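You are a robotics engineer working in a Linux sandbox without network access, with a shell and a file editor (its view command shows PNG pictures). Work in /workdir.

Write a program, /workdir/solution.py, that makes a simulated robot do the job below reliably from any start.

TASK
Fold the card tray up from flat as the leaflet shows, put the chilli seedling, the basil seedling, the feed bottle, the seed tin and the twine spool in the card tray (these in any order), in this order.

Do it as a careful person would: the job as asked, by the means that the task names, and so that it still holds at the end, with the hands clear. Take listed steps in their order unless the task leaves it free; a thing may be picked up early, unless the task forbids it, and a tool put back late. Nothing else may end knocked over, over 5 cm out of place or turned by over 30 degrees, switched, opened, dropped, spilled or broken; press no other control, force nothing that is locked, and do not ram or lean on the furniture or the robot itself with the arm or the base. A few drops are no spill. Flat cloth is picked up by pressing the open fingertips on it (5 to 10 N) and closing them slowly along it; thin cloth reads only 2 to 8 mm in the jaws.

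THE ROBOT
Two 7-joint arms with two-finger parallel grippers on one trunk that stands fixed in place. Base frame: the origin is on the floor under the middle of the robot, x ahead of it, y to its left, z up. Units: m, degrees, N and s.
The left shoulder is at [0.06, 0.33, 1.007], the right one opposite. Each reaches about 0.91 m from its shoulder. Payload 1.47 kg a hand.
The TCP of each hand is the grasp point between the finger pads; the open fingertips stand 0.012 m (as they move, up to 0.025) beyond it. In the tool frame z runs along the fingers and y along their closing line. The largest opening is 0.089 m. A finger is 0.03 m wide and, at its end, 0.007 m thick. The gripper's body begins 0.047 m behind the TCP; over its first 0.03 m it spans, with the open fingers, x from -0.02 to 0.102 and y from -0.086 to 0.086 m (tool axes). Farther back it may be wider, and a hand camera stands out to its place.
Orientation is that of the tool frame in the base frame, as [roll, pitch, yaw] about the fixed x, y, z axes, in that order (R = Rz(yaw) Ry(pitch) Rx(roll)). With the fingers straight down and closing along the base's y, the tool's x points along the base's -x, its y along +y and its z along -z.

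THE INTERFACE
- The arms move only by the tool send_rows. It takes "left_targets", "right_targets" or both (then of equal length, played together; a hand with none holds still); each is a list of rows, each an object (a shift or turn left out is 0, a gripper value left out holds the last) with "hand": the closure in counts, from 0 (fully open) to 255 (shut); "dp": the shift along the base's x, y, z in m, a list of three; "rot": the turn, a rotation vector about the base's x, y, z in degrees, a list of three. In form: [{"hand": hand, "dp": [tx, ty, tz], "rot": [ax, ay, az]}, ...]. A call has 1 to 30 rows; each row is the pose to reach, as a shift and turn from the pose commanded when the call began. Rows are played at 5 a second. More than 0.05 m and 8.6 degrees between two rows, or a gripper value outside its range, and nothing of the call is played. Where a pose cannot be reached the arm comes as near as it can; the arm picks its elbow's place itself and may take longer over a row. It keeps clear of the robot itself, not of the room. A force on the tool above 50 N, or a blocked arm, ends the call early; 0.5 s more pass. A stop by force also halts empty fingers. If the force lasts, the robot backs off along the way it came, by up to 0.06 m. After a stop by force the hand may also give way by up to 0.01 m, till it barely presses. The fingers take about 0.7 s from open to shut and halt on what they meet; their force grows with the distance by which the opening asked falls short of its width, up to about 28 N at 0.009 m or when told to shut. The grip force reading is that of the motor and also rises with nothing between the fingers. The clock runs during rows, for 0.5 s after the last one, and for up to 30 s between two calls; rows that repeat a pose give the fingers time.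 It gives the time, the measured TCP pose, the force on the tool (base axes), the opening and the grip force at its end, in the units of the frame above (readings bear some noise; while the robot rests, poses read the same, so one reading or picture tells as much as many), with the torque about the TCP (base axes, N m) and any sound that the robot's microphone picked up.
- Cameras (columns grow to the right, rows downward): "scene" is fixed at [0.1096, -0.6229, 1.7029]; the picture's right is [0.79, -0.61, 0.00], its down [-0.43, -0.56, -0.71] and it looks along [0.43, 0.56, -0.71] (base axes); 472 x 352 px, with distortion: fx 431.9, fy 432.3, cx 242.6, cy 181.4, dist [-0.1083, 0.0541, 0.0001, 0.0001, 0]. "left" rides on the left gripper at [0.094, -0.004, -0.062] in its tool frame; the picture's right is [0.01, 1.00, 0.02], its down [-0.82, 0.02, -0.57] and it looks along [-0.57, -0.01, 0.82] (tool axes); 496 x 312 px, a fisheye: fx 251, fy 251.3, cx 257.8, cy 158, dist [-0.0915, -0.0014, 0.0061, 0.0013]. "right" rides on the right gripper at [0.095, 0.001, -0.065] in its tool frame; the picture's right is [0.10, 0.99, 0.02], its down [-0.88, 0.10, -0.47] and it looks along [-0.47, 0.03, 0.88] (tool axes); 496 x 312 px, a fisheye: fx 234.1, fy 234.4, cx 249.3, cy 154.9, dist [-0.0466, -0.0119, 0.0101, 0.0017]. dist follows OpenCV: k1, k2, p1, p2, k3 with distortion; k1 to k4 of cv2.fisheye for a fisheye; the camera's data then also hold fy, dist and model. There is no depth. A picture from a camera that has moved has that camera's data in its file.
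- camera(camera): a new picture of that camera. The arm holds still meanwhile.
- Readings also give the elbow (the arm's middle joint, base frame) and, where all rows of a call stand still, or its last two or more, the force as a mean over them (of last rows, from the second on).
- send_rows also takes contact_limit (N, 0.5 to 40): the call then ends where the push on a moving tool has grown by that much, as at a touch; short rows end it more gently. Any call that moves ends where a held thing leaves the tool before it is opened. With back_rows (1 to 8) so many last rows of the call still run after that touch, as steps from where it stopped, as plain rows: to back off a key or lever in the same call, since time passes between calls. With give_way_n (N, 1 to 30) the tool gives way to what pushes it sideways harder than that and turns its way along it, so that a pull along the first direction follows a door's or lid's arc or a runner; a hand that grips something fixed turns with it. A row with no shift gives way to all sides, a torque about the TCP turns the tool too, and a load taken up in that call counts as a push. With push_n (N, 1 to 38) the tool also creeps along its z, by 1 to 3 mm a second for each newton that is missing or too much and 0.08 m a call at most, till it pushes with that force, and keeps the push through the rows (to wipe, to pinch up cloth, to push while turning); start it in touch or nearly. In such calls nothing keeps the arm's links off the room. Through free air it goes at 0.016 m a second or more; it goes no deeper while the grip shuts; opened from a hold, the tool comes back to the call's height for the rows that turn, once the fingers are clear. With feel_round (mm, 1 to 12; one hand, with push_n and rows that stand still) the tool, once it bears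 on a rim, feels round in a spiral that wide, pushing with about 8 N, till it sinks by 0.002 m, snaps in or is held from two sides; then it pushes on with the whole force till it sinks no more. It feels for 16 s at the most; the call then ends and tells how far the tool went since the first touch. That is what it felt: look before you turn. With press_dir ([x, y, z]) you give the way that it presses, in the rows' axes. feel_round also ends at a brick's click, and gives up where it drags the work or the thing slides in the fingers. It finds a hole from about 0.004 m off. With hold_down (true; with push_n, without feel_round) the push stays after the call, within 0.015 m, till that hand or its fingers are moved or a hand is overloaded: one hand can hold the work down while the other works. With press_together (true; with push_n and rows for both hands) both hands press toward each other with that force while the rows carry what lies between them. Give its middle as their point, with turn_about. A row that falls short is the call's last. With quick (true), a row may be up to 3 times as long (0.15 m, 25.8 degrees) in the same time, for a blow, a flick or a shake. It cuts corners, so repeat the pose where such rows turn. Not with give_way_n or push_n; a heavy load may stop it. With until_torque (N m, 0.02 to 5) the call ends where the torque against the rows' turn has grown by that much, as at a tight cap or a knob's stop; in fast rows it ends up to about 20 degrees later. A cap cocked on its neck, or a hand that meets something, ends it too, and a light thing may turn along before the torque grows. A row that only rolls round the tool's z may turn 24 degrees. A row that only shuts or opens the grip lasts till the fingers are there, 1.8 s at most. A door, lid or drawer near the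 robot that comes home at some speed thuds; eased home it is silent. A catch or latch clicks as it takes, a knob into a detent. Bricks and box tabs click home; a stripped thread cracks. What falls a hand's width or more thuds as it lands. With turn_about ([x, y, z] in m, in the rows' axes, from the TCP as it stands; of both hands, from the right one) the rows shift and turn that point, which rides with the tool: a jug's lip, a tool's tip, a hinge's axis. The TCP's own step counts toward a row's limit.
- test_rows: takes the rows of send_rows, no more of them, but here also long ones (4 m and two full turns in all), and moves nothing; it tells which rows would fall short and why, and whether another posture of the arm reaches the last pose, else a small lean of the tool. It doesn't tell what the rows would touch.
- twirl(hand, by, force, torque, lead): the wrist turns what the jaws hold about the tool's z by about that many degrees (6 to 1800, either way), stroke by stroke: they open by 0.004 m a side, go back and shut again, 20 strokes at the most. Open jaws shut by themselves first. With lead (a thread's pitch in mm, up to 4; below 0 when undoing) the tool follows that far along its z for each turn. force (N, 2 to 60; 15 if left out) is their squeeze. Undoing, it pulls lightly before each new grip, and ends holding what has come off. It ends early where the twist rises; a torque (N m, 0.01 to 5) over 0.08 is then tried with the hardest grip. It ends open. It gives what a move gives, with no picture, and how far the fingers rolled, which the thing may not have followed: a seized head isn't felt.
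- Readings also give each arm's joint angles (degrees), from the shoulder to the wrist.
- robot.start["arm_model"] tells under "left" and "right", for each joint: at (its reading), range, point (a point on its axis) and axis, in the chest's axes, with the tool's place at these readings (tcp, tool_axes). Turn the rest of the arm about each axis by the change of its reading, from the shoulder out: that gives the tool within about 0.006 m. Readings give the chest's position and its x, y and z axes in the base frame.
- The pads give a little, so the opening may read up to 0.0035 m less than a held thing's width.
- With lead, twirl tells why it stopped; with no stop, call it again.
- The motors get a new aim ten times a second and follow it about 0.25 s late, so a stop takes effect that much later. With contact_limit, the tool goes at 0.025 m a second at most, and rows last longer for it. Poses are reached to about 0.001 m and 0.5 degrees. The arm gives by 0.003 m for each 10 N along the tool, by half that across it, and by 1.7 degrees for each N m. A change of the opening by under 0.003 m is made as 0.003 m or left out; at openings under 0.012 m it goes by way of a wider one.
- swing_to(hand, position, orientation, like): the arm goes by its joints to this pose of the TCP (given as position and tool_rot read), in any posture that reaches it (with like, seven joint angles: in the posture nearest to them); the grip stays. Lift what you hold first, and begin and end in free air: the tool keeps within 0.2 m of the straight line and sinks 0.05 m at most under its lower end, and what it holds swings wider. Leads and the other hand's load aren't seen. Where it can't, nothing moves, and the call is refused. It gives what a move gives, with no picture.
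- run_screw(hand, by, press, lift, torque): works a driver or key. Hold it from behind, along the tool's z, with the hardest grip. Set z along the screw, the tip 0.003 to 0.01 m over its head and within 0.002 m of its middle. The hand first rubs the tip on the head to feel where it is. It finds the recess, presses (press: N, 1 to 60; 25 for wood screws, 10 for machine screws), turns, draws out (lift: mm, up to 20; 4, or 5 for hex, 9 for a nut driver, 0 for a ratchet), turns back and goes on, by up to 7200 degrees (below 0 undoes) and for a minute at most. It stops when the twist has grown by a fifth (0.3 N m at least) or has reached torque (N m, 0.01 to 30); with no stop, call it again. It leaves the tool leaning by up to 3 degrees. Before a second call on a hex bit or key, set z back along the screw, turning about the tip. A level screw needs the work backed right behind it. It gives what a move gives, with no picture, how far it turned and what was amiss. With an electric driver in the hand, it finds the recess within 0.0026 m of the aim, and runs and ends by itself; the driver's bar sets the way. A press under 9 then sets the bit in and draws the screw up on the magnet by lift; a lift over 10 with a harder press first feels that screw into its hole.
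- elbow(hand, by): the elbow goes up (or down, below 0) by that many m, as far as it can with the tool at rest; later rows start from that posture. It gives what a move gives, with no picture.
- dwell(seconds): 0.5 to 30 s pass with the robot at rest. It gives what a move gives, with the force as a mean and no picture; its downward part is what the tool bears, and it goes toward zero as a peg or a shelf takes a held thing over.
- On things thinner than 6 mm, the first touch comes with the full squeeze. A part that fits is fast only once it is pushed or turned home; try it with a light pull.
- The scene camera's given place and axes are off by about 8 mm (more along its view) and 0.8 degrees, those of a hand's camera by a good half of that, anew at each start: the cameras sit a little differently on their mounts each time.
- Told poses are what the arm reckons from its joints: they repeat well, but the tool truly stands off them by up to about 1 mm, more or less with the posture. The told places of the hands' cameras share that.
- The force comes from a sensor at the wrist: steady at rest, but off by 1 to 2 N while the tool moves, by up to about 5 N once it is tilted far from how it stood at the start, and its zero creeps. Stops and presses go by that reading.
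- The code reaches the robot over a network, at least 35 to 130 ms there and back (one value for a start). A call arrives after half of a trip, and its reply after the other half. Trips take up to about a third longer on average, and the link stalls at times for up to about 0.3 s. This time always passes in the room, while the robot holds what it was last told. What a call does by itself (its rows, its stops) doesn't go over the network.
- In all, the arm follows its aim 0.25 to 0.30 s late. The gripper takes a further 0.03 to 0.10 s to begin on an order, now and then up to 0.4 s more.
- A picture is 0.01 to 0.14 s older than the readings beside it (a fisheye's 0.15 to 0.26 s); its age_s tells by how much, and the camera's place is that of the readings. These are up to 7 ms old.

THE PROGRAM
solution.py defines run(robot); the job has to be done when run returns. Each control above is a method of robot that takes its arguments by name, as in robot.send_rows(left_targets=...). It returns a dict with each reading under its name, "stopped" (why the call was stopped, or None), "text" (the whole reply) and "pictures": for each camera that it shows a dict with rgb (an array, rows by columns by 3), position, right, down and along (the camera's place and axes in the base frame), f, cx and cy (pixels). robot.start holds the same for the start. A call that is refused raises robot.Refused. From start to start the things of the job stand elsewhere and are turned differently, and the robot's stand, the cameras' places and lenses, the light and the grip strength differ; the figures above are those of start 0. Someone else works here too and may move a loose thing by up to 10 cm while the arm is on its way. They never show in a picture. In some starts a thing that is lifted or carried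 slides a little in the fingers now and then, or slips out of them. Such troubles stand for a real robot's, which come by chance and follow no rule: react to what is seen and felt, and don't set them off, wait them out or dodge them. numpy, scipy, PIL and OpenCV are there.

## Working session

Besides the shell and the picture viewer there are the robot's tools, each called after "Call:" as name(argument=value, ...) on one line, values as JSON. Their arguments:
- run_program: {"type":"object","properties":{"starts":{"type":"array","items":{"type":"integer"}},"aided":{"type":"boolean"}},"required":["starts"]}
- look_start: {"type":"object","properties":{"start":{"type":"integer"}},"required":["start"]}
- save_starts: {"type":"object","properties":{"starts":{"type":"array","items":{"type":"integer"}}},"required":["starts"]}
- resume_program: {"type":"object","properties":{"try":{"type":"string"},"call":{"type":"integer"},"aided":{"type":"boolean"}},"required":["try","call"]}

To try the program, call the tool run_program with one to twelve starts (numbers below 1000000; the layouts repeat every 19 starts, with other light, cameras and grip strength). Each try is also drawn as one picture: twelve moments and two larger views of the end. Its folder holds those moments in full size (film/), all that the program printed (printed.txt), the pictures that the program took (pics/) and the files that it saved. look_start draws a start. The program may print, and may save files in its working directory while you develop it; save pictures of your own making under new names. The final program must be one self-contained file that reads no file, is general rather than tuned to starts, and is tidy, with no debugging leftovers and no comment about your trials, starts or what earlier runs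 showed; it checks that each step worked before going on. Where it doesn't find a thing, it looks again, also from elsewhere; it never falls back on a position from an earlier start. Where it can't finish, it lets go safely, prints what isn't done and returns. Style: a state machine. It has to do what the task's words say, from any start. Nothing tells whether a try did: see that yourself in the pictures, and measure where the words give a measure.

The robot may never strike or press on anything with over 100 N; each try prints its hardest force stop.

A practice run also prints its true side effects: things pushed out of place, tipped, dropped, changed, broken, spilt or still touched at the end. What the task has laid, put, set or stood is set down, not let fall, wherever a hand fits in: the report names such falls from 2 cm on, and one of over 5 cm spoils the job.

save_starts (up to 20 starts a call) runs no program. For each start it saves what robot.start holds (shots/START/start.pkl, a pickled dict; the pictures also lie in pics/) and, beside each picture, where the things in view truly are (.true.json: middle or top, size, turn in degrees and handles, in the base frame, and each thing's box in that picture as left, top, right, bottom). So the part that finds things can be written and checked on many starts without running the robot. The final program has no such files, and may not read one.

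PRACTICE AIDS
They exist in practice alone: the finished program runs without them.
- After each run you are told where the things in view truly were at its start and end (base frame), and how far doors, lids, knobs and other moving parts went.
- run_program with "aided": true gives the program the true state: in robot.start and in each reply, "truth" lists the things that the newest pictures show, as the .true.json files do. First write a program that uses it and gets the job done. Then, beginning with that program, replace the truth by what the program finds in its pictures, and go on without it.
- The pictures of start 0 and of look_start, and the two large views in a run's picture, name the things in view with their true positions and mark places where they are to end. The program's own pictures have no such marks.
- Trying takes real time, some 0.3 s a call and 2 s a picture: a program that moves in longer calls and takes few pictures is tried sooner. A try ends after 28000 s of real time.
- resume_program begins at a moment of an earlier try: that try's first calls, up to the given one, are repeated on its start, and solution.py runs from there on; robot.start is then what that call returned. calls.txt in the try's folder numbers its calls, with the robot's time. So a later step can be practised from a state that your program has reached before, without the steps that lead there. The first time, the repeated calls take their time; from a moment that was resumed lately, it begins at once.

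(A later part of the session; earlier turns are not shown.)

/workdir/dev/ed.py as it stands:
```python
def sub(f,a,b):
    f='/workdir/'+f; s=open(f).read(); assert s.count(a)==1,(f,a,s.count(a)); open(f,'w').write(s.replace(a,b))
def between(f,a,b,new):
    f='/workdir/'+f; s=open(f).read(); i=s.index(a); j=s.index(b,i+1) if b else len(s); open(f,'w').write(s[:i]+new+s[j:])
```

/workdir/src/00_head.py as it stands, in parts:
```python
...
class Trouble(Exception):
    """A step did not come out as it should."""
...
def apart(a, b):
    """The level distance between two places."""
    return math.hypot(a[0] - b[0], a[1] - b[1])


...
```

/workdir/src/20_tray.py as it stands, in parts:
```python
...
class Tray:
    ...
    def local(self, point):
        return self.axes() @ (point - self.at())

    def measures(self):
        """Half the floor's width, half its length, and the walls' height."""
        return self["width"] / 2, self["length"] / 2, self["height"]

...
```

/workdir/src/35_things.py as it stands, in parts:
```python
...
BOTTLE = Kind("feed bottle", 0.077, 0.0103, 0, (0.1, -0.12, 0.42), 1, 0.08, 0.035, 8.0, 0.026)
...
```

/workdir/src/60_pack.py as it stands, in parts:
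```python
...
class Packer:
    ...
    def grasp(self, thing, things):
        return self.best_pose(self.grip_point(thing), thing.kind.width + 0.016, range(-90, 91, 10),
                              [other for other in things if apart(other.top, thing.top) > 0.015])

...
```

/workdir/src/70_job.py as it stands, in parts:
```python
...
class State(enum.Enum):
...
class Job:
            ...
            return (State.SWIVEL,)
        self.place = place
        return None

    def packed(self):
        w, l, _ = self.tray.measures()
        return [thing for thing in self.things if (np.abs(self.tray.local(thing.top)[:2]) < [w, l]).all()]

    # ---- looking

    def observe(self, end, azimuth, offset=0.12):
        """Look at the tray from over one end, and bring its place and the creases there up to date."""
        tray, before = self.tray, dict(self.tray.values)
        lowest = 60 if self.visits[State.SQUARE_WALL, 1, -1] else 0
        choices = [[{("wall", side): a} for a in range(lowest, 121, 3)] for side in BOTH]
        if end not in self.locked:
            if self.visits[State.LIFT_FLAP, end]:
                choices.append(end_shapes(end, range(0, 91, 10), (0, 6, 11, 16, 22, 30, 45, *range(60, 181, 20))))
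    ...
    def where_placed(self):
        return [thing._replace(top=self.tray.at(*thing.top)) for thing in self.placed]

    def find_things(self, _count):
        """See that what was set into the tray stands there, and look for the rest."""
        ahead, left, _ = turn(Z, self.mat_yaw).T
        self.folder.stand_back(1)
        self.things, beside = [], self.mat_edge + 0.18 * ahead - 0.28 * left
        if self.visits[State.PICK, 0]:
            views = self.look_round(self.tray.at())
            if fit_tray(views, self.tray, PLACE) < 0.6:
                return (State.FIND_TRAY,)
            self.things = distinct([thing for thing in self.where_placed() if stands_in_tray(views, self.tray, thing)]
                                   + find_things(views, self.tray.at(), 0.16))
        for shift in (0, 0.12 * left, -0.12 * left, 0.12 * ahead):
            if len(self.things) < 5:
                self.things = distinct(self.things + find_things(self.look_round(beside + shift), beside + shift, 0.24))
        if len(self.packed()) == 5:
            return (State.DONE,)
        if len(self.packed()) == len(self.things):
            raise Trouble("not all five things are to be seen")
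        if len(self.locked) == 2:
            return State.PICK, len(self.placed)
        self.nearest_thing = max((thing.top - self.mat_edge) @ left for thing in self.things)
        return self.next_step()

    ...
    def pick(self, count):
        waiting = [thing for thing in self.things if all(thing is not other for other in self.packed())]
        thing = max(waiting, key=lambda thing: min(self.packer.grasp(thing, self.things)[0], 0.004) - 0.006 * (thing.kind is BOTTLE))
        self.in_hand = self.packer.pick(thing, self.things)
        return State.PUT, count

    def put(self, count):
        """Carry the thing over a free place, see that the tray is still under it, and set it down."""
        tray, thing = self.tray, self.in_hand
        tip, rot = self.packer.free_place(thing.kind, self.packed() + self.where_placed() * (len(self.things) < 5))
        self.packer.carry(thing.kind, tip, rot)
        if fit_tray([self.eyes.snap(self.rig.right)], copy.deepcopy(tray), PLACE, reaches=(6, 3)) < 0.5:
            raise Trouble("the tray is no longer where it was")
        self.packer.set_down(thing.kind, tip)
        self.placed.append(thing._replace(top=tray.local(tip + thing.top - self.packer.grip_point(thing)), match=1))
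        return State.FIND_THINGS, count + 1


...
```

```bash
cd /workdir/dev && python3 - <<'E'
from ed import *
sub('src/70_job.py','''    # ---- looking
''','''    def waiting(self):
        """The things still to pack. One that fell into the tray is taken up again and set down, if the hand fits."""
        def fell(thing):
            return (all(apart(thing.top, other.top) > 0.02 for other in self.where_placed())
                    and self.packer.grasp(thing, self.things)[0] > -0.003)

        return [thing for thing in self.things if not self.inside(thing) or fell(thing)]

    # ---- looking
''')
between('src/70_job.py','''    def packed(self):''','''    def waiting''','''    def inside(self, thing):
        return (np.abs(self.tray.local(thing.top)[:2]) < self.tray.measures()[:2]).all()

    def packed(self):
        return [thing for thing in self.things if self.inside(thing)]

''')
sub('src/70_job.py','''        if len(self.packed()) == 5:
            return (State.DONE,)
        if len(self.packed()) == len(self.things):
            raise Trouble("not all five things are to be seen")
''','''        if not self.waiting():
            if len(self.things) < 5:
                raise Trouble("not all five things are to be seen")
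            return (State.DONE,)
''')
between('src/70_job.py','''        waiting = [thing for''','''        return State.PUT, count''','''        thing = max(self.waiting(), key=lambda thing: min(self.packer.grasp(thing, self.things)[0], 0.004) - 0.006 * (thing.kind is BOTTLE))
        self.in_hand = self.packer.pick(thing, self.things)
        self.things = [other for other in self.things if other is not thing]
''')
sub('src/70_job.py','(len(self.things) < 5))','(len(self.things) < 4))')
E
cd ..; dev/mk dev/j.py
```

```text
(no output)
```

Call:
run_program(starts=[19000,114007,133008,209014,228015,247017,266018,285003,304004,323009,342013,361016], aided=true)

```text
start 19000: the program ran to its end; ended at 1354 s after 672 calls; force stops 0; side effects: none; picture: runs/060_start19000/film.png
truly, at the start (base frame, m): card tray middle [0.674, 0.213, 0.742], turned -115.0 degrees; chilli seedling middle [0.533, -0.104, 0.788], turned -71.0 degrees; card tray inside top [0.677, 0.211, 0.743], turned -115.0 degrees; basil seedling middle [0.546, -0.194, 0.788], turned -173.0 degrees; feed bottle middle [0.67, -0.108, 0.787], turned 93.0 degrees; seed tin middle [0.594, -0.126, 0.768], turned -28.0 degrees; twine spool middle [0.62, -0.2, 0.774], turned 152.0 degrees; card tray right front ear middle [0.532, 0.122, 0.742], turned to 0.0 degrees (shut 90.0, open 0.0); card tray front wall middle [0.59, 0.251, 0.742], turned to 0.0 degrees (shut 90.0, open 0.0); card tray right outer wall middle [0.614, 0.082, 0.742], turned to 0.0 degrees (shut 90.0, open 0.0); card tray right wall top middle [0.601, 0.054, 0.742], turned to 0.0 degrees (shut 90.0, open 0.0); card tray right inner wall middle [0.588, 0.026, 0.742], turned to 0.0 degrees (shut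 90.0, open 0.0); card tray left front ear middle [0.65, 0.379, 0.742], turned to 0.0 degrees (shut 90.0, open 0.0); card tray right back ear middle [0.697, 0.046, 0.742], turned to 0.0 degrees (shut 90.0, open 0.0); card tray back wall middle [0.758, 0.174, 0.742], turned to 0.0 degrees (shut 90.0, open 0.0); card tray left outer wall middle [0.734, 0.343, 0.742], turned to 0.0 degrees (shut 90.0, open 0.0)
truly, at the end (base frame, m): card tray middle [0.56, 0.122, 0.742], turned -106.0 degrees; chilli seedling middle [0.545, 0.186, 0.783], turned -128.0 degrees; card tray inside top [0.564, 0.121, 0.743], turned -106.0 degrees; basil seedling middle [0.606, 0.168, 0.783], turned -125.0 degrees; feed bottle middle [0.561, 0.125, 0.782], turned 167.0 degrees; seed tin middle [0.513, 0.077, 0.764], turned -25.0 degrees; twine spool middle [0.575, 0.06, 0.769], turned 151.0 degrees; parts board middle [0.589, -0.152, 0.744], turned -93.0 degrees; card tray right wall top middle [0.528, 0.013, 0.797], turned to 88.6 degrees (shut 90.0, open 0.0); card tray right outer wall middle [0.527, 0.01, 0.77], turned to 89.5 degrees (shut 90.0, open 0.0); card tray right inner wall middle [0.529, 0.017, 0.77], turned to 90.7 degrees (shut 90.0, open 0.0); card tray left wall top middle [0.592, 0.231, 0.797], turned to 87.8 degrees (shut 90.0, open 0.0); card tray left outer wall middle [0.593, 0.234, 0.77], turned to 89.5 degrees (shut 90.0, open 0.0); card tray left inner wall middle [0.591, 0.227, 0.77], turned to 91.5 degrees (shut 90.0, open 0.0); seed cloth middle [0.708, -0.395, 0.765], its own corners [[0.617, -0.352, 0.754], [0.682, -0.398, 0.741], [0.794, -0.435, 0.741], [0.711, -0.354, 0.779]], 14% lying open; card tray front wall middle [0.498, 0.14, 0.77], turned to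 89.4 degrees (shut 90.0, open 0.0)
truly, parts that move: card tray right front ear turns from 90 (shut) to 0 (open) degrees: 0 at the start, -74.1 to 172 on the way, 89.6 at the end; card tray front wall turns from 90 (shut) to 0 (open) degrees: 0 at the start, 0 to 159.7 on the way, 89.4 at the end; card tray right outer wall turns from 90 (shut) to 0 (open) degrees: 0 at the start, 0 to 90.5 on the way, 89.5 at the end; card tray right wall top turns from 90 (shut) to 0 (open) degrees: 0 at the start, 0 to 99.1 on the way, 88.6 at the end; card tray right inner wall turns from 90 (shut) to 0 (open) degrees: 0 at the start, -2 to 110 on the way, 90.7 at the end; card tray left front ear turns from 90 (shut) to 0 (open) degrees: 0 at the start, -74.1 to 172 on the way, 89.6 at the end; card tray right back ear turns from 90 (shut) to 0 (open) degrees: 0 at the start, -71 to 168.6 on the way, 89.6 at the end; card tray back wall turns from 90 (shut) to 0 (open) degrees: 0 at the start, 0 to 158.7 on the way, 89.4 at the end

start 114007: the program ran to its end; ended at 1157 s after 577 calls; force stops 0; side effects: none; picture: runs/060_start114007/film.png
truly, at the start (base frame, m): card tray middle [0.442, 0.23, 0.747], turned -88.0 degrees; chilli seedling middle [0.377, -0.113, 0.79], turned 167.0 degrees; card tray inside top [0.446, 0.23, 0.749], turned -88.0 degrees; basil seedling middle [0.391, -0.175, 0.79], turned 105.0 degrees; feed bottle middle [0.537, -0.118, 0.793], turned -117.0 degrees; seed tin middle [0.449, -0.099, 0.775], turned 19.0 degrees; twine spool middle [0.484, -0.169, 0.777], turned 66.0 degrees; parts board middle [0.448, -0.139, 0.75], turned -94.0 degrees; card tray front wall middle [0.347, 0.227, 0.747], turned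 to 0.0 degrees (shut 90.0, open 0.0); card tray right inner wall middle [0.448, 0.024, 0.747], turned to 0.0 degrees (shut 90.0, open 0.0); card tray right wall top middle [0.447, 0.055, 0.747], turned to 0.0 degrees (shut 90.0, open 0.0); card tray back wall middle [0.537, 0.232, 0.747], turned to 0.0 degrees (shut 90.0, open 0.0); card tray left outer wall middle [0.438, 0.373, 0.747], turned to 0.0 degrees (shut 90.0, open 0.0); card tray right outer wall middle [0.446, 0.086, 0.747], turned to 0.0 degrees (shut 90.0, open 0.0); card tray left front ear middle [0.344, 0.369, 0.747], turned to 0.0 degrees (shut 90.0, open 0.0); card tray right front ear middle [0.352, 0.085, 0.747], turned to 0.0 degrees (shut 90.0, open 0.0)
truly, at the end (base frame, m): card tray middle [0.43, 0.096, 0.747], turned -88.0 degrees; chilli seedling middle [0.462, 0.152, 0.785], turned -151.0 degrees; card tray inside top [0.434, 0.096, 0.749], turned -88.0 degrees; basil seedling middle [0.395, 0.15, 0.785], turned 107.0 degrees; feed bottle middle [0.429, 0.1, 0.788], turned -25.0 degrees; seed tin middle [0.464, 0.041, 0.77], turned 2.0 degrees; twine spool middle [0.398, 0.04, 0.771], turned 67.0 degrees; parts board middle [0.448, -0.139, 0.75], turned -94.0 degrees; card tray right wall top middle [0.433, -0.017, 0.803], turned to 87.5 degrees (shut 90.0, open 0.0); card tray right outer wall middle [0.433, -0.02, 0.775], turned to 89.5 degrees (shut 90.0, open 0.0); card tray right inner wall middle [0.433, -0.013, 0.776], turned to 91.8 degrees (shut 90.0, open 0.0); card tray left wall top middle [0.426, 0.208, 0.803], turned to 86.7 degrees (shut 90.0, open 0.0); seed cloth middle [0.64, -0.35, 0.77], its own corners [[0.541, -0.329, 0.76], [0.615, -0.358, 0.747], [0.732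, -0.369, 0.747], [0.633, -0.309, 0.784]], 14% lying open; card tray left outer wall middle [0.426, 0.212, 0.775], turned to 89.5 degrees (shut 90.0, open 0.0); card tray left inner wall middle [0.426, 0.204, 0.776], turned to 92.5 degrees (shut 90.0, open 0.0); card tray front wall middle [0.362, 0.094, 0.775], turned to 89.4 degrees (shut 90.0, open 0.0)
truly, parts that move: card tray front wall turns from 90 (shut) to 0 (open) degrees: 0 at the start, 0 to 159.2 on the way, 89.4 at the end; card tray right inner wall turns from 90 (shut) to 0 (open) degrees: 0 at the start, -2.9 to 109.4 on the way, 91.8 at the end; card tray right wall top turns from 90 (shut) to 0 (open) degrees: 0 at the start, 0 to 99.5 on the way, 87.5 at the end; card tray back wall turns from 90 (shut) to 0 (open) degrees: 0 at the start, 0 to 159.1 on the way, 89.4 at the end; card tray left outer wall turns from 90 (shut) to 0 (open) degrees: 0 at the start, 0 to 89.9 on the way, 89.5 at the end; card tray right outer wall turns from 90 (shut) to 0 (open) degrees: 0 at the start, 0 to 90.5 on the way, 89.5 at the end; card tray left front ear turns from 90 (shut) to 0 (open) degrees: 0 at the start, -72.8 to 172 on the way, 89.6 at the end; card tray right front ear turns from 90 (shut) to 0 (open) degrees: 0 at the start, -72.8 to 172 on the way, 89.6 at the end

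start 133008: the program ran to its end; ended at 1178 s after 594 calls; force stops 0; side effects: none; picture: runs/060_start133008/film.png
truly, at the start (base frame, m): card tray middle [0.506, 0.206, 0.735], turned -90.0 degrees; chilli seedling middle [0.479, -0.139, 0.779], turned 141.0 degrees; card tray inside top [0.51, 0.206, 0.737], turned -90.0 degrees; basil seedling middle [0.511, -0.21, 0.779], turned 135.0 degrees; feed bottle middle [0.617, -0.102, 0.781], turned -22.0 degrees; seed tin middle [0.547, -0.115, 0.762], turned 144.0 degrees; twine spool middle [0.586, -0.198, 0.765], turned -144.0 degrees; parts board middle [0.548, -0.161, 0.738], turned -81.0 degrees; card tray front wall middle [0.405, 0.205, 0.735], turned to 0.0 degrees (shut 90.0, open 0.0); card tray left front ear middle [0.406, 0.34, 0.735], turned to 0.0 degrees (shut 90.0, open 0.0); card tray right inner wall middle [0.507, 0.01, 0.735], turned to 0.0 degrees (shut 90.0, open 0.0); card tray left outer wall middle [0.505, 0.34, 0.735], turned to 0.0 degrees (shut 90.0, open 0.0); card tray right wall top middle [0.507, 0.041, 0.735], turned to 0.0 degrees (shut 90.0, open 0.0); card tray right front ear middle [0.407, 0.071, 0.735], turned to 0.0 degrees (shut 90.0, open 0.0); card tray left wall top middle [0.505, 0.371, 0.735], turned to 0.0 degrees (shut 90.0, open 0.0); card tray right outer wall middle [0.507, 0.072, 0.735], turned to 0.0 degrees (shut 90.0, open 0.0)
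truly, at the end (base frame, m): card tray middle [0.436, 0.065, 0.735], turned -84.0 degrees; chilli seedling middle [0.469, 0.116, 0.774], turned 168.0 degrees; card tray inside top [0.441, 0.066, 0.737], turned -84.0 degrees; basil seedling middle [0.393, 0.108, 0.774], turned 140.0 degrees; feed bottle middle [0.437, 0.068, 0.776], turned 74.0 degrees; seed tin middle [0.482, 0.024, 0.756], turned 120.0 degrees; twine spool middle [0.4, 0.014, 0.759], turned -147.0 degrees; card tray right wall top middle [0.447, -0.037, 0.791], turned to 87.6 degrees (shut 90.0, open 0.0); parts board middle [0.548, -0.161, 0.738], turned -81.0 degrees; card tray right outer wall middle [0.447, -0.04, 0.763], turned to 89.5 degrees (shut 90.0, open 0.0); card tray right inner wall middle [0.446, -0.033, 0.764], turned to 91.7 degrees (shut 90.0, open 0.0); card tray front wall middle [0.363, 0.058, 0.763], turned to 89.4 degrees (shut 90.0, open 0.0); card tray left wall top middle [0.426, 0.167, 0.791], turned to 88.9 degrees (shut 90.0, open 0.0); card tray back wall middle [0.509, 0.073, 0.763], turned to 89.4 degrees (shut 90.0, open 0.0); card tray left outer wall middle [0.426, 0.171, 0.763], turned to 89.5 degrees (shut 90.0, open 0.0); card tray left inner wall middle [0.426, 0.163, 0.764], turned to 90.4 degrees (shut 90.0, open 0.0)
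truly, parts that move: card tray front wall turns from 90 (shut) to 0 (open) degrees: 0 at the start, 0 to 160.3 on the way, 89.4 at the end; card tray left front ear turns from 90 (shut) to 0 (open) degrees: 0 at the start, -76.2 to 172 on the way, 89.6 at the end; card tray right inner wall turns from 90 (shut) to 0 (open) degrees: 0 at the start, -2.5 to 109.6 on the way, 91.7 at the end; card tray left outer wall turns from 90 (shut) to 0 (open) degrees: 0 at the start, 0 to 90.5 on the way, 89.5 at the end; card tray right wall top turns from 90 (shut) to 0 (open) degrees: 0 at the start, 0 to 99.6 on the way, 87.6 at the end; card tray right front ear turns from 90 (shut) to 0 (open) degrees: 0 at the start, -76.2 to 171.7 on the way, 89.6 at the end; card tray left wall top turns from 90 (shut) to 0 (open) degrees: 0 at the start, -0.1 to 99.4 on the way, 88.9 at the end; card tray right outer wall turns from 90 (shut) to 0 (open) degrees: 0 at the start, 0 to 90.5 on the way, 89.5 at the end

start 209014: the program ran to its end; ended at 1128 s after 571 calls; force stops 0; side effects: none; picture: runs/060_start209014/film.png
truly, at the start (base frame, m): card tray middle [0.404, 0.235, 0.74], turned -103.0 degrees; chilli seedling middle [0.385, -0.088, 0.787], turned -43.0 degrees; card tray inside top [0.408, 0.234, 0.742], turned -103.0 degrees; basil seedling middle [0.441, -0.162, 0.787], turned -120.0 degrees; feed bottle middle [0.536, -0.095, 0.786], turned 169.0 degrees; seed tin middle [0.472, -0.077, 0.767], turned -9.0 degrees; twine spool middle [0.522, -0.168, 0.77], turned -56.0 degrees; parts board middle [0.467, -0.125, 0.743], turned -91.0 degrees; card tray right inner wall middle [0.361, 0.04, 0.74], turned to 0.0 degrees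 (shut 90.0, open 0.0); card tray right back ear middle [0.461, 0.08, 0.74], turned to 0.0 degrees (shut 90.0, open 0.0); card tray right wall top middle [0.367, 0.068, 0.74], turned to 0.0 degrees (shut 90.0, open 0.0); card tray right outer wall middle [0.374, 0.097, 0.74], turned to 0.0 degrees (shut 90.0, open 0.0); card tray front wall middle [0.316, 0.255, 0.74], turned to 0.0 degrees (shut 90.0, open 0.0); card tray back wall middle [0.493, 0.215, 0.74], turned to 0.0 degrees (shut 90.0, open 0.0); card tray left outer wall middle [0.435, 0.373, 0.74], turned to 0.0 degrees (shut 90.0, open 0.0); seed cloth middle [0.636, -0.338, 0.763], its own corners [[0.537, -0.318, 0.753], [0.611, -0.347, 0.74], [0.728, -0.356, 0.74], [0.629, -0.298, 0.777]], 14% lying open
truly, at the end (base frame, m): card tray middle [0.435, 0.119, 0.74], turned -93.0 degrees; chilli seedling middle [0.468, 0.171, 0.782], turned -57.0 degrees; card tray inside top [0.439, 0.119, 0.742], turned -93.0 degrees; basil seedling middle [0.405, 0.176, 0.782], turned -113.0 degrees; feed bottle middle [0.435, 0.122, 0.781], turned -104.0 degrees; seed tin middle [0.464, 0.062, 0.762], turned -41.0 degrees; twine spool middle [0.4, 0.067, 0.765], turned -79.0 degrees; parts board middle [0.467, -0.125, 0.743], turned -91.0 degrees; card tray right wall top middle [0.429, 0.008, 0.794], turned to 88.9 degrees (shut 90.0, open 0.0); card tray right outer wall middle [0.429, 0.005, 0.767], turned to 89.5 degrees (shut 90.0, open 0.0); card tray left wall top middle [0.441, 0.23, 0.794], turned to 88.7 degrees (shut 90.0, open 0.0); card tray right inner wall middle [0.429, 0.012, 0.768], turned to 90.3 degrees (shut 90.0, open 0.0); card tray left outer wall middle [0.441, 0.234, 0.767], turned to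 89.5 degrees (shut 90.0, open 0.0); seed cloth middle [0.636, -0.338, 0.763], its own corners [[0.537, -0.318, 0.753], [0.611, -0.347, 0.74], [0.728, -0.356, 0.74], [0.629, -0.298, 0.777]], 14% lying open; card tray left inner wall middle [0.44, 0.226, 0.768], turned to 90.5 degrees (shut 90.0, open 0.0); card tray back wall middle [0.499, 0.116, 0.767], turned to 89.4 degrees (shut 90.0, open 0.0)
truly, parts that move: card tray right inner wall turns from 90 (shut) to 0 (open) degrees: 0 at the start, -3.3 to 109.5 on the way, 90.3 at the end; card tray right back ear turns from 90 (shut) to 0 (open) degrees: 0 at the start, -71.7 to 167.7 on the way, 89.6 at the end; card tray right wall top turns from 90 (shut) to 0 (open) degrees: 0 at the start, 0 to 99 on the way, 88.9 at the end; card tray right outer wall turns from 90 (shut) to 0 (open) degrees: 0 at the start, 0 to 90.5 on the way, 89.5 at the end; card tray front wall turns from 90 (shut) to 0 (open) degrees: 0 at the start, 0 to 160.1 on the way, 89.4 at the end; card tray back wall turns from 90 (shut) to 0 (open) degrees: 0 at the start, 0 to 158.7 on the way, 89.4 at the end; card tray left outer wall turns from 90 (shut) to 0 (open) degrees: 0 at the start, 0 to 89.9 on the way, 89.5 at the end; card tray left back ear turns from 90 (shut) to 0 (open) degrees: 0 at the start, -71.7 to 172 on the way, 89.6 at the end

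start 228015: the program ran to its end; ended at 1105 s after 560 calls; force stops 0; side effects: none; picture: runs/060_start228015/film.png
truly, at the start (base frame, m): card tray middle [0.555, 0.192, 0.74], turned -114.0 degrees; chilli seedling middle [0.434, -0.116, 0.782], turned 19.0 degrees; card tray inside top [0.559, 0.19, 0.741], turned -114.0 degrees; basil seedling middle [0.478, -0.186, 0.782], turned -71.0 degrees; feed bottle middle [0.568, -0.1, 0.783], turned 58.0 degrees; seed tin middle [0.515, -0.099, 0.766], turned -48.0 degrees; twine spool middle [0.539, -0.162, 0.769], turned -153.0 degrees; card tray back wall middle [0.646, 0.151, 0.74], turned to 0.0 degrees (shut 90.0, open 0.0); card tray left back ear middle [0.698, 0.271, 0.74], turned to 0.0 degrees (shut 90.0, open 0.0); card tray left outer wall middle [0.608, 0.31, 0.74], turned to 0.0 degrees (shut 90.0, open 0.0); card tray left wall top middle [0.62, 0.338, 0.74], turned to 0.0 degrees (shut 90.0, open 0.0); card tray left inner wall middle [0.632, 0.366, 0.74], turned to 0.0 degrees (shut 90.0, open 0.0); card tray front wall middle [0.464, 0.232, 0.74], turned to 0.0 degrees (shut 90.0, open 0.0); card tray left front ear middle [0.518, 0.351, 0.74], turned to 0.0 degrees (shut 90.0, open 0.0); card tray right back ear middle [0.591, 0.032, 0.74], turned to 0.0 degrees (shut 90.0, open 0.0); card tray right outer wall middle [0.502, 0.073, 0.74], turned to 0.0 degrees (shut 90.0, open 0.0)
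truly, at the end (base frame, m): card tray middle [0.49, 0.121, 0.74], turned -107.0 degrees; chilli seedling middle [0.541, 0.155, 0.777], turned 17.0 degrees; card tray inside top [0.494, 0.12, 0.741], turned -107.0 degrees; basil seedling middle [0.465, 0.178, 0.777], turned -87.0 degrees; feed bottle middle [0.491, 0.124, 0.778], turned 131.0 degrees; seed tin middle [0.513, 0.066, 0.761], turned -94.0 degrees; twine spool middle [0.44, 0.087, 0.764], turned 171.0 degrees; parts board middle [0.501, -0.139, 0.742], turned -86.0 degrees; card tray right wall top middle [0.462, 0.026, 0.794], turned to 87.9 degrees (shut 90.0, open 0.0); card tray right outer wall middle [0.461, 0.023, 0.767], turned to 89.5 degrees (shut 90.0, open 0.0); card tray right inner wall middle [0.463, 0.03, 0.768], turned to 91.4 degrees (shut 90.0, open 0.0); card tray left wall top middle [0.519, 0.216, 0.794], turned to 89.4 degrees (shut 90.0, open 0.0); card tray left outer wall middle [0.52, 0.219, 0.767], turned to 89.5 degrees (shut 90.0, open 0.0); seed cloth middle [0.63, -0.407, 0.762], its own corners [[0.539, -0.362, 0.752], [0.603, -0.409, 0.739], [0.715, -0.448, 0.739], [0.633, -0.366, 0.776]], 14% lying open; card tray left inner wall middle [0.518, 0.212, 0.767], turned to 89.8 degrees (shut 90.0, open 0.0); card tray front wall middle [0.421, 0.142, 0.767], turned to 89.4 degrees (shut 90.0, open 0.0)
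truly, parts that move: card tray back wall turns from 90 (shut) to 0 (open) degrees: 0 at the start, 0 to 159 on the way, 89.4 at the end; card tray left back ear turns from 90 (shut) to 0 (open) degrees: 0 at the start, -72 to 172 on the way, 89.6 at the end; card tray left outer wall turns from 90 (shut) to 0 (open) degrees: 0 at the start, 0 to 89.9 on the way, 89.5 at the end; card tray left wall top turns from 90 (shut) to 0 (open) degrees: 0 at the start, -0.1 to 98.6 on the way, 89.4 at the end; card tray left inner wall turns from 90 (shut) to 0 (open) degrees: 0 at the start, -3 to 109.6 on the way, 89.8 at the end; card tray front wall turns from 90 (shut) to 0 (open) degrees: 0 at the start, 0 to 159.7 on the way, 89.4 at the end; card tray left front ear turns from 90 (shut) to 0 (open) degrees: 0 at the start, -74.5 to 172 on the way, 89.6 at the end; card tray right back ear turns from 90 (shut) to 0 (open) degrees: 0 at the start, -72 to 165.7 on the way, 89.6 at the end

start 247017: the program ran to its end; ended at 737 s after 350 calls; force stops 0; side effects: none; picture: runs/060_start247017/film.png
truly, at the start (base frame, m): card tray middle [0.577, 0.19, 0.738], turned -74.0 degrees; chilli seedling middle [0.51, -0.128, 0.783], turned -158.0 degrees; card tray inside top [0.581, 0.191, 0.74], turned -74.0 degrees; basil seedling middle [0.564, -0.2, 0.783], turned 11.0 degrees; feed bottle middle [0.688, -0.089, 0.781], turned -15.0 degrees; seed tin middle [0.588, -0.119, 0.765], turned 14.0 degrees; twine spool middle [0.647, -0.173, 0.767], turned 157.0 degrees; card tray front wall middle [0.48, 0.163, 0.738], turned to 0.0 degrees (shut 90.0, open 0.0); card tray left front ear middle [0.441, 0.305, 0.738], turned to 0.0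 degrees (shut 90.0, open 0.0); parts board middle [0.604, -0.147, 0.74], turned -80.0 degrees; card tray right front ear middle [0.522, 0.021, 0.738], turned to 0.0 degrees (shut 90.0, open 0.0); card tray left outer wall middle [0.537, 0.33, 0.738], turned to 0.0 degrees (shut 90.0, open 0.0); card tray left wall top middle [0.528, 0.359, 0.738], turned to 0.0 degrees (shut 90.0, open 0.0); card tray right inner wall middle [0.633, -0.008, 0.738], turned to 0.0 degrees (shut 90.0, open 0.0); card tray left inner wall middle [0.52, 0.388, 0.738], turned to 0.0 degrees (shut 90.0, open 0.0); card tray right wall top middle [0.625, 0.021, 0.738], turned to 0.0 degrees (shut 90.0, open 0.0)
truly, at the end (base frame, m): card tray middle [0.502, 0.16, 0.738], turned -77.0 degrees; chilli seedling middle [0.51, -0.128, 0.783], turned -158.0 degrees; card tray inside top [0.506, 0.161, 0.74], turned -77.0 degrees; basil seedling middle [0.564, -0.2, 0.783], turned 11.0 degrees; feed bottle middle [0.688, -0.089, 0.781], turned -15.0 degrees; seed tin middle [0.588, -0.119, 0.765], turned 14.0 degrees; twine spool middle [0.647, -0.173, 0.767], turned 157.0 degrees; card tray left inner wall middle [0.457, 0.358, 0.751], turned to 0.9 degrees (shut 90.0, open 0.0); card tray left wall top middle [0.463, 0.331, 0.739], turned to 22.8 degrees (shut 90.0, open 0.0); card tray left outer wall middle [0.47, 0.302, 0.738], turned to 0.0 degrees (shut 90.0, open 0.0); card tray left front ear middle [0.437, 0.26, 0.764], turned to 94.4 degrees (shut 90.0, open 0.0); card tray left back ear middle [0.518, 0.279, 0.765], turned to 94.2 degrees (shut 90.0, open 0.0); parts board middle [0.604, -0.147, 0.74], turned -80.0 degrees; card tray right wall top middle [0.527, 0.047, 0.792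], turned to 88.3 degrees (shut 90.0, open 0.0); card tray right outer wall middle [0.528, 0.044, 0.765], turned to 89.5 degrees (shut 90.0, open 0.0); card tray right inner wall middle [0.526, 0.051, 0.766], turned to 90.9 degrees (shut 90.0, open 0.0)
truly, parts that move: card tray front wall turns from 90 (shut) to 0 (open) degrees: 0 at the start, 0 to 159.5 on the way, 89 at the end; card tray left front ear turns from 90 (shut) to 0 (open) degrees: 0 at the start, -73.7 to 172 on the way, 94.4 at the end; card tray right front ear turns from 90 (shut) to 0 (open) degrees: 0 at the start, -73.7 to 172 on the way, 89.6 at the end; card tray left outer wall turns from 90 (shut) to 0 (open) degrees: 0 at the start, 0 to 5.5 on the way, 0 at the end; card tray left wall top turns from 90 (shut) to 0 (open) degrees: 0 at the start, 0 to 52.3 on the way, 22.8 at the end; card tray right inner wall turns from 90 (shut) to 0 (open) degrees: 0 at the start, -2.5 to 109.3 on the way, 90.9 at the end; card tray left inner wall turns from 90 (shut) to 0 (open) degrees: 0 at the start, -0.8 to 14.8 on the way, 0.9 at the end; card tray right wall top turns from 90 (shut) to 0 (open) degrees: 0 at the start, 0 to 99.9 on the way, 88.3 at the end

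start 266018: the program ran to its end; ended at 1195 s after 600 calls; force stops 0; side effects: none; picture: runs/060_start266018/film.png
truly, at the start (base frame, m): card tray middle [0.557, 0.212, 0.732], turned -55.0 degrees; chilli seedling middle [0.516, -0.129, 0.775], turned -10.0 degrees; card tray inside top [0.561, 0.215, 0.734], turned -55.0 degrees; basil seedling middle [0.559, -0.211, 0.775], turned 115.0 degrees; feed bottle middle [0.67, -0.111, 0.776], turned 142.0 degrees; seed tin middle [0.597, -0.107, 0.76], turned -67.0 degrees; twine spool middle [0.648, -0.189, 0.763], turned 0.0 degrees; card tray left outer wall middle [0.479, 0.322, 0.732], turned to 0.0 degrees (shut 90.0, open 0.0); card tray left front ear middle [0.403, 0.265, 0.732], turned to 0.0 degrees (shut 90.0, open 0.0); card tray left wall top middle [0.46, 0.348, 0.732], turned to 0.0 degrees (shut 90.0, open 0.0); card tray left inner wall middle [0.442, 0.374, 0.732], turned to 0.0 degrees (shut 90.0, open 0.0); card tray front wall middle [0.479, 0.156, 0.732], turned to 0.0 degrees (shut 90.0, open 0.0); card tray left back ear middle [0.558, 0.375, 0.732], turned to 0.0 degrees (shut 90.0, open 0.0); parts board middle [0.588, -0.152, 0.735], turned -80.0 degrees; card tray back wall middle [0.636, 0.268, 0.732], turned to 0.0 degrees (shut 90.0, open 0.0); card tray right front ear middle [0.557, 0.049, 0.732], turned to 0.0 degrees (shut 90.0, open 0.0)
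truly, at the end (base frame, m): card tray middle [0.48, 0.076, 0.732], turned -80.0 degrees; chilli seedling middle [0.436, 0.116, 0.77], turned -1.0 degrees; card tray inside top [0.484, 0.077, 0.734], turned -80.0 degrees; basil seedling middle [0.504, 0.128, 0.77], turned 141.0 degrees; feed bottle middle [0.479, 0.079, 0.77], turned -118.0 degrees; seed tin middle [0.518, 0.036, 0.755], turned -103.0 degrees; twine spool middle [0.453, 0.023, 0.758], turned -10.0 degrees; card tray right wall top middle [0.497, -0.026, 0.79], turned to 87.0 degrees (shut 90.0, open 0.0); card tray right outer wall middle [0.497, -0.029, 0.761], turned to 89.5 degrees (shut 90.0, open 0.0); parts board middle [0.588, -0.152, 0.735], turned -80.0 degrees; card tray right inner wall middle [0.496, -0.022, 0.762], turned to 92.3 degrees (shut 90.0, open 0.0); card tray front wall middle [0.413, 0.065, 0.761], turned to 89.4 degrees (shut 90.0, open 0.0); card tray left wall top middle [0.463, 0.178, 0.79], turned to 88.1 degrees (shut 90.0, open 0.0); card tray left outer wall middle [0.462, 0.181, 0.761], turned to 89.5 degrees (shut 90.0, open 0.0); card tray left inner wall middle [0.463, 0.174, 0.762], turned to 91.2 degrees (shut 90.0, open 0.0); card tray back wall middle [0.547, 0.087, 0.761], turned to 89.4 degrees (shut 90.0, open 0.0)
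truly, parts that move: card tray left outer wall turns from 90 (shut) to 0 (open) degrees: 0 at the start, 0 to 90 on the way, 89.5 at the end; card tray left front ear turns from 90 (shut) to 0 (open) degrees: 0 at the start, -75.3 to 172 on the way, 89.6 at the end; card tray left wall top turns from 90 (shut) to 0 (open) degrees: 0 at the start, 0 to 98.5 on the way, 88.1 at the end; card tray left inner wall turns from 90 (shut) to 0 (open) degrees: 0 at the start, -5.5 to 109.5 on the way, 91.2 at the end; card tray front wall turns from 90 (shut) to 0 (open) degrees: 0 at the start, 0 to 160 on the way, 89.4 at the end; card tray left back ear turns from 90 (shut) to 0 (open) degrees: 0 at the start, -71.8 to 172 on the way, 89.6 at the end; card tray back wall turns from 90 (shut) to 0 (open) degrees: 0 at the start, 0 to 158.9 on the way, 89.4 at the end; card tray right front ear turns from 90 (shut) to 0 (open) degrees: 0 at the start, -75.3 to 170.9 on the way, 89.6 at the end

start 285003: the program ran to its end; ended at 1226 s after 634 calls; force stops 0; side effects: none; picture: runs/060_start285003/film.png
truly, at the start (base frame, m): card tray middle [0.437, 0.192, 0.748], turned -134.0 degrees; chilli seedling middle [0.375, -0.056, 0.795], turned -22.0 degrees; card tray inside top [0.44, 0.189, 0.749], turned -134.0 degrees; basil seedling middle [0.385, -0.135, 0.795], turned -145.0 degrees; feed bottle middle [0.53, -0.12, 0.793], turned -110.0 degrees; seed tin middle [0.439, -0.091, 0.776], turned -68.0 degrees; twine spool middle [0.454, -0.157, 0.78], turned 176.0 degrees; card tray front wall middle [0.371, 0.256, 0.748], turned to 0.0 degrees (shut 90.0, open 0.0); card tray back wall middle [0.503, 0.128, 0.748], turned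 to 0.0 degrees (shut 90.0, open 0.0); parts board middle [0.431, -0.117, 0.75], turned -108.0 degrees; card tray left front ear middle [0.467, 0.354, 0.748], turned to 0.0 degrees (shut 90.0, open 0.0); card tray left outer wall middle [0.533, 0.291, 0.748], turned to 0.0 degrees (shut 90.0, open 0.0); card tray right front ear middle [0.276, 0.156, 0.748], turned to 0.0 degrees (shut 90.0, open 0.0); card tray right outer wall middle [0.34, 0.093, 0.748], turned to 0.0 degrees (shut 90.0, open 0.0); card tray left wall top middle [0.554, 0.312, 0.748], turned to 0.0 degrees (shut 90.0, open 0.0); card tray right wall top middle [0.32, 0.071, 0.748], turned to 0.0 degrees (shut 90.0, open 0.0)
truly, at the end (base frame, m): card tray middle [0.434, 0.139, 0.748], turned -93.0 degrees; chilli seedling middle [0.402, 0.193, 0.79], turned -25.0 degrees; card tray inside top [0.438, 0.138, 0.749], turned -93.0 degrees; basil seedling middle [0.467, 0.189, 0.79], turned -88.0 degrees; feed bottle middle [0.434, 0.143, 0.788], turned -20.0 degrees; seed tin middle [0.399, 0.09, 0.771], turned -41.0 degrees; twine spool middle [0.464, 0.087, 0.775], turned 173.0 degrees; parts board middle [0.431, -0.117, 0.75], turned -108.0 degrees; card tray left wall top middle [0.44, 0.247, 0.801], turned to 89.6 degrees (shut 90.0, open 0.0); card tray left outer wall middle [0.44, 0.25, 0.775], turned to 89.5 degrees (shut 90.0, open 0.0); card tray right wall top middle [0.428, 0.03, 0.801], turned to 89.1 degrees (shut 90.0, open 0.0); card tray left inner wall middle [0.44, 0.243, 0.775], turned to 89.6 degrees (shut 90.0, open 0.0); card tray right outer wall middle [0.428, 0.027, 0.775], turned to 89.5 degrees (shut 90.0, open 0.0); card tray right inner wall middle [0.429, 0.034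, 0.775], turned to 90.1 degrees (shut 90.0, open 0.0); seed cloth middle [0.634, -0.351, 0.771], its own corners [[0.535, -0.33, 0.76], [0.609, -0.359, 0.747], [0.727, -0.37, 0.747], [0.627, -0.311, 0.785]], 14% lying open; card tray front wall middle [0.368, 0.142, 0.775], turned to 89.4 degrees (shut 90.0, open 0.0)
truly, parts that move: card tray front wall turns from 90 (shut) to 0 (open) degrees: 0 at the start, 0 to 160.1 on the way, 89.4 at the end; card tray back wall turns from 90 (shut) to 0 (open) degrees: 0 at the start, 0 to 159.1 on the way, 89.4 at the end; card tray left front ear turns from 90 (shut) to 0 (open) degrees: 0 at the start, -76.2 to 172 on the way, 89.6 at the end; card tray left outer wall turns from 90 (shut) to 0 (open) degrees: 0 at the start, 0 to 89.9 on the way, 89.5 at the end; card tray right front ear turns from 90 (shut) to 0 (open) degrees: 0 at the start, -76.2 to 172 on the way, 89.6 at the end; card tray right outer wall turns from 90 (shut) to 0 (open) degrees: 0 at the start, 0 to 90.5 on the way, 89.5 at the end; card tray left wall top turns from 90 (shut) to 0 (open) degrees: 0 at the start, -0.1 to 98.6 on the way, 89.6 at the end; card tray right wall top turns from 90 (shut) to 0 (open) degrees: 0 at the start, 0 to 99.2 on the way, 89.1 at the end

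start 304004: the program ran to its end; ended at 1355 s after 675 calls; force stops 0; side effects: none; picture: runs/060_start304004/film.png
truly, at the start (base frame, m): card tray middle [0.411, 0.266, 0.74], turned -101.0 degrees; chilli seedling middle [0.387, -0.046, 0.787], turned 64.0 degrees; card tray inside top [0.414, 0.265, 0.741], turned -101.0 degrees; basil seedling middle [0.396, -0.137, 0.787], turned -162.0 degrees; feed bottle middle [0.545, -0.084, 0.784], turned -9.0 degrees; seed tin middle [0.463, -0.075, 0.768], turned 158.0 degrees; twine spool middle [0.493, -0.156, 0.769], turned -109.0 degrees; parts board middle [0.449, -0.099, 0.742], turned -103.0 degrees; card tray right inner wall middle [0.375, 0.077, 0.74], turned to -0.0 degrees (shut 90.0, open 0.0); card tray right wall top middle [0.38, 0.105, 0.74], turned to -0.0 degrees (shut 90.0, open 0.0); card tray right back ear middle [0.469, 0.119, 0.74], turned to -0.0 degrees (shut 90.0, open 0.0); card tray right outer wall middle [0.385, 0.133, 0.74], turned to 0.0 degrees (shut 90.0, open 0.0); card tray front wall middle [0.326, 0.282, 0.74], turned to -0.0 degrees (shut 90.0, open 0.0); card tray back wall middle [0.496, 0.249, 0.74], turned to -0.0 degrees (shut 90.0, open 0.0); seed cloth middle [0.659, -0.299, 0.762], its own corners [[0.559, -0.289, 0.752], [0.635, -0.31, 0.739], [0.753, -0.308, 0.739], [0.648, -0.26, 0.776]], 14% lying open; card tray right front ear middle [0.303, 0.151, 0.74], turned to 0.0 degrees (shut 90.0, open 0.0)
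truly, at the end (base frame, m): card tray middle [0.422, 0.151, 0.74], turned -89.0 degrees; chilli seedling middle [0.392, 0.199, 0.782], turned 66.0 degrees; card tray inside top [0.425, 0.151, 0.741], turned -89.0 degrees; basil seedling middle [0.447, 0.202, 0.782], turned -100.0 degrees; feed bottle middle [0.545, -0.084, 0.784], turned -9.0 degrees; seed tin middle [0.45, 0.103, 0.763], turned 150.0 degrees; twine spool middle [0.394, 0.101, 0.763], turned -98.0 degrees; parts board middle [0.449, -0.099, 0.742], turned -103.0 degrees; card tray left wall top middle [0.419, 0.257, 0.791], turned to 89.8 degrees (shut 90.0, open 0.0); card tray left outer wall middle [0.419, 0.26, 0.765], turned to 89.4 degrees (shut 90.0, open 0.0); card tray left inner wall middle [0.419, 0.253, 0.766], turned to 89.4 degrees (shut 90.0, open 0.0); card tray right wall top middle [0.424, 0.045, 0.791], turned to 89.3 degrees (shut 90.0, open 0.0); seed cloth middle [0.659, -0.299, 0.762], its own corners [[0.559, -0.289, 0.752], [0.635, -0.31, 0.739], [0.753, -0.308, 0.739], [0.648, -0.26, 0.776]], 14% lying open; card tray right outer wall middle [0.424, 0.041, 0.765], turned to 89.4 degrees (shut 90.0, open 0.0); card tray right inner wall middle [0.424, 0.048, 0.766], turned to 89.9 degrees (shut 90.0, open 0.0); card tray back wall middle [0.482, 0.152, 0.765], turned to 89.4 degrees (shut 90.0, open 0.0)
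truly, parts that move: card tray right inner wall turns from 90 (shut) to 0 (open) degrees: -0 at the start, -4.9 to 99.8 on the way, 89.9 at the end; card tray right wall top turns from 90 (shut) to 0 (open) degrees: -0 at the start, -0 to 99.3 on the way, 89.3 at the end; card tray right back ear turns from 90 (shut) to 0 (open) degrees: -0 at the start, -73 to 171 on the way, 89.5 at the end; card tray right outer wall turns from 90 (shut) to 0 (open) degrees: 0 at the start, 0 to 90.6 on the way, 89.4 at the end; card tray front wall turns from 90 (shut) to 0 (open) degrees: -0 at the start, -0 to 160.2 on the way, 89.4 at the end; card tray back wall turns from 90 (shut) to 0 (open) degrees: -0 at the start, -0 to 159.2 on the way, 89.4 at the end; card tray right front ear turns from 90 (shut) to 0 (open) degrees: 0 at the start, -76.3 to 171.8 on the way, 89.5 at the end; card tray left outer wall turns from 90 (shut) to 0 (open) degrees: 0 at the start, 0 to 90.1 on the way, 89.4 at the end

start 323009: the program ran to its end; ended at 1356 s after 679 calls; force stops 0; side effects: none; picture: runs/060_start323009/film.png
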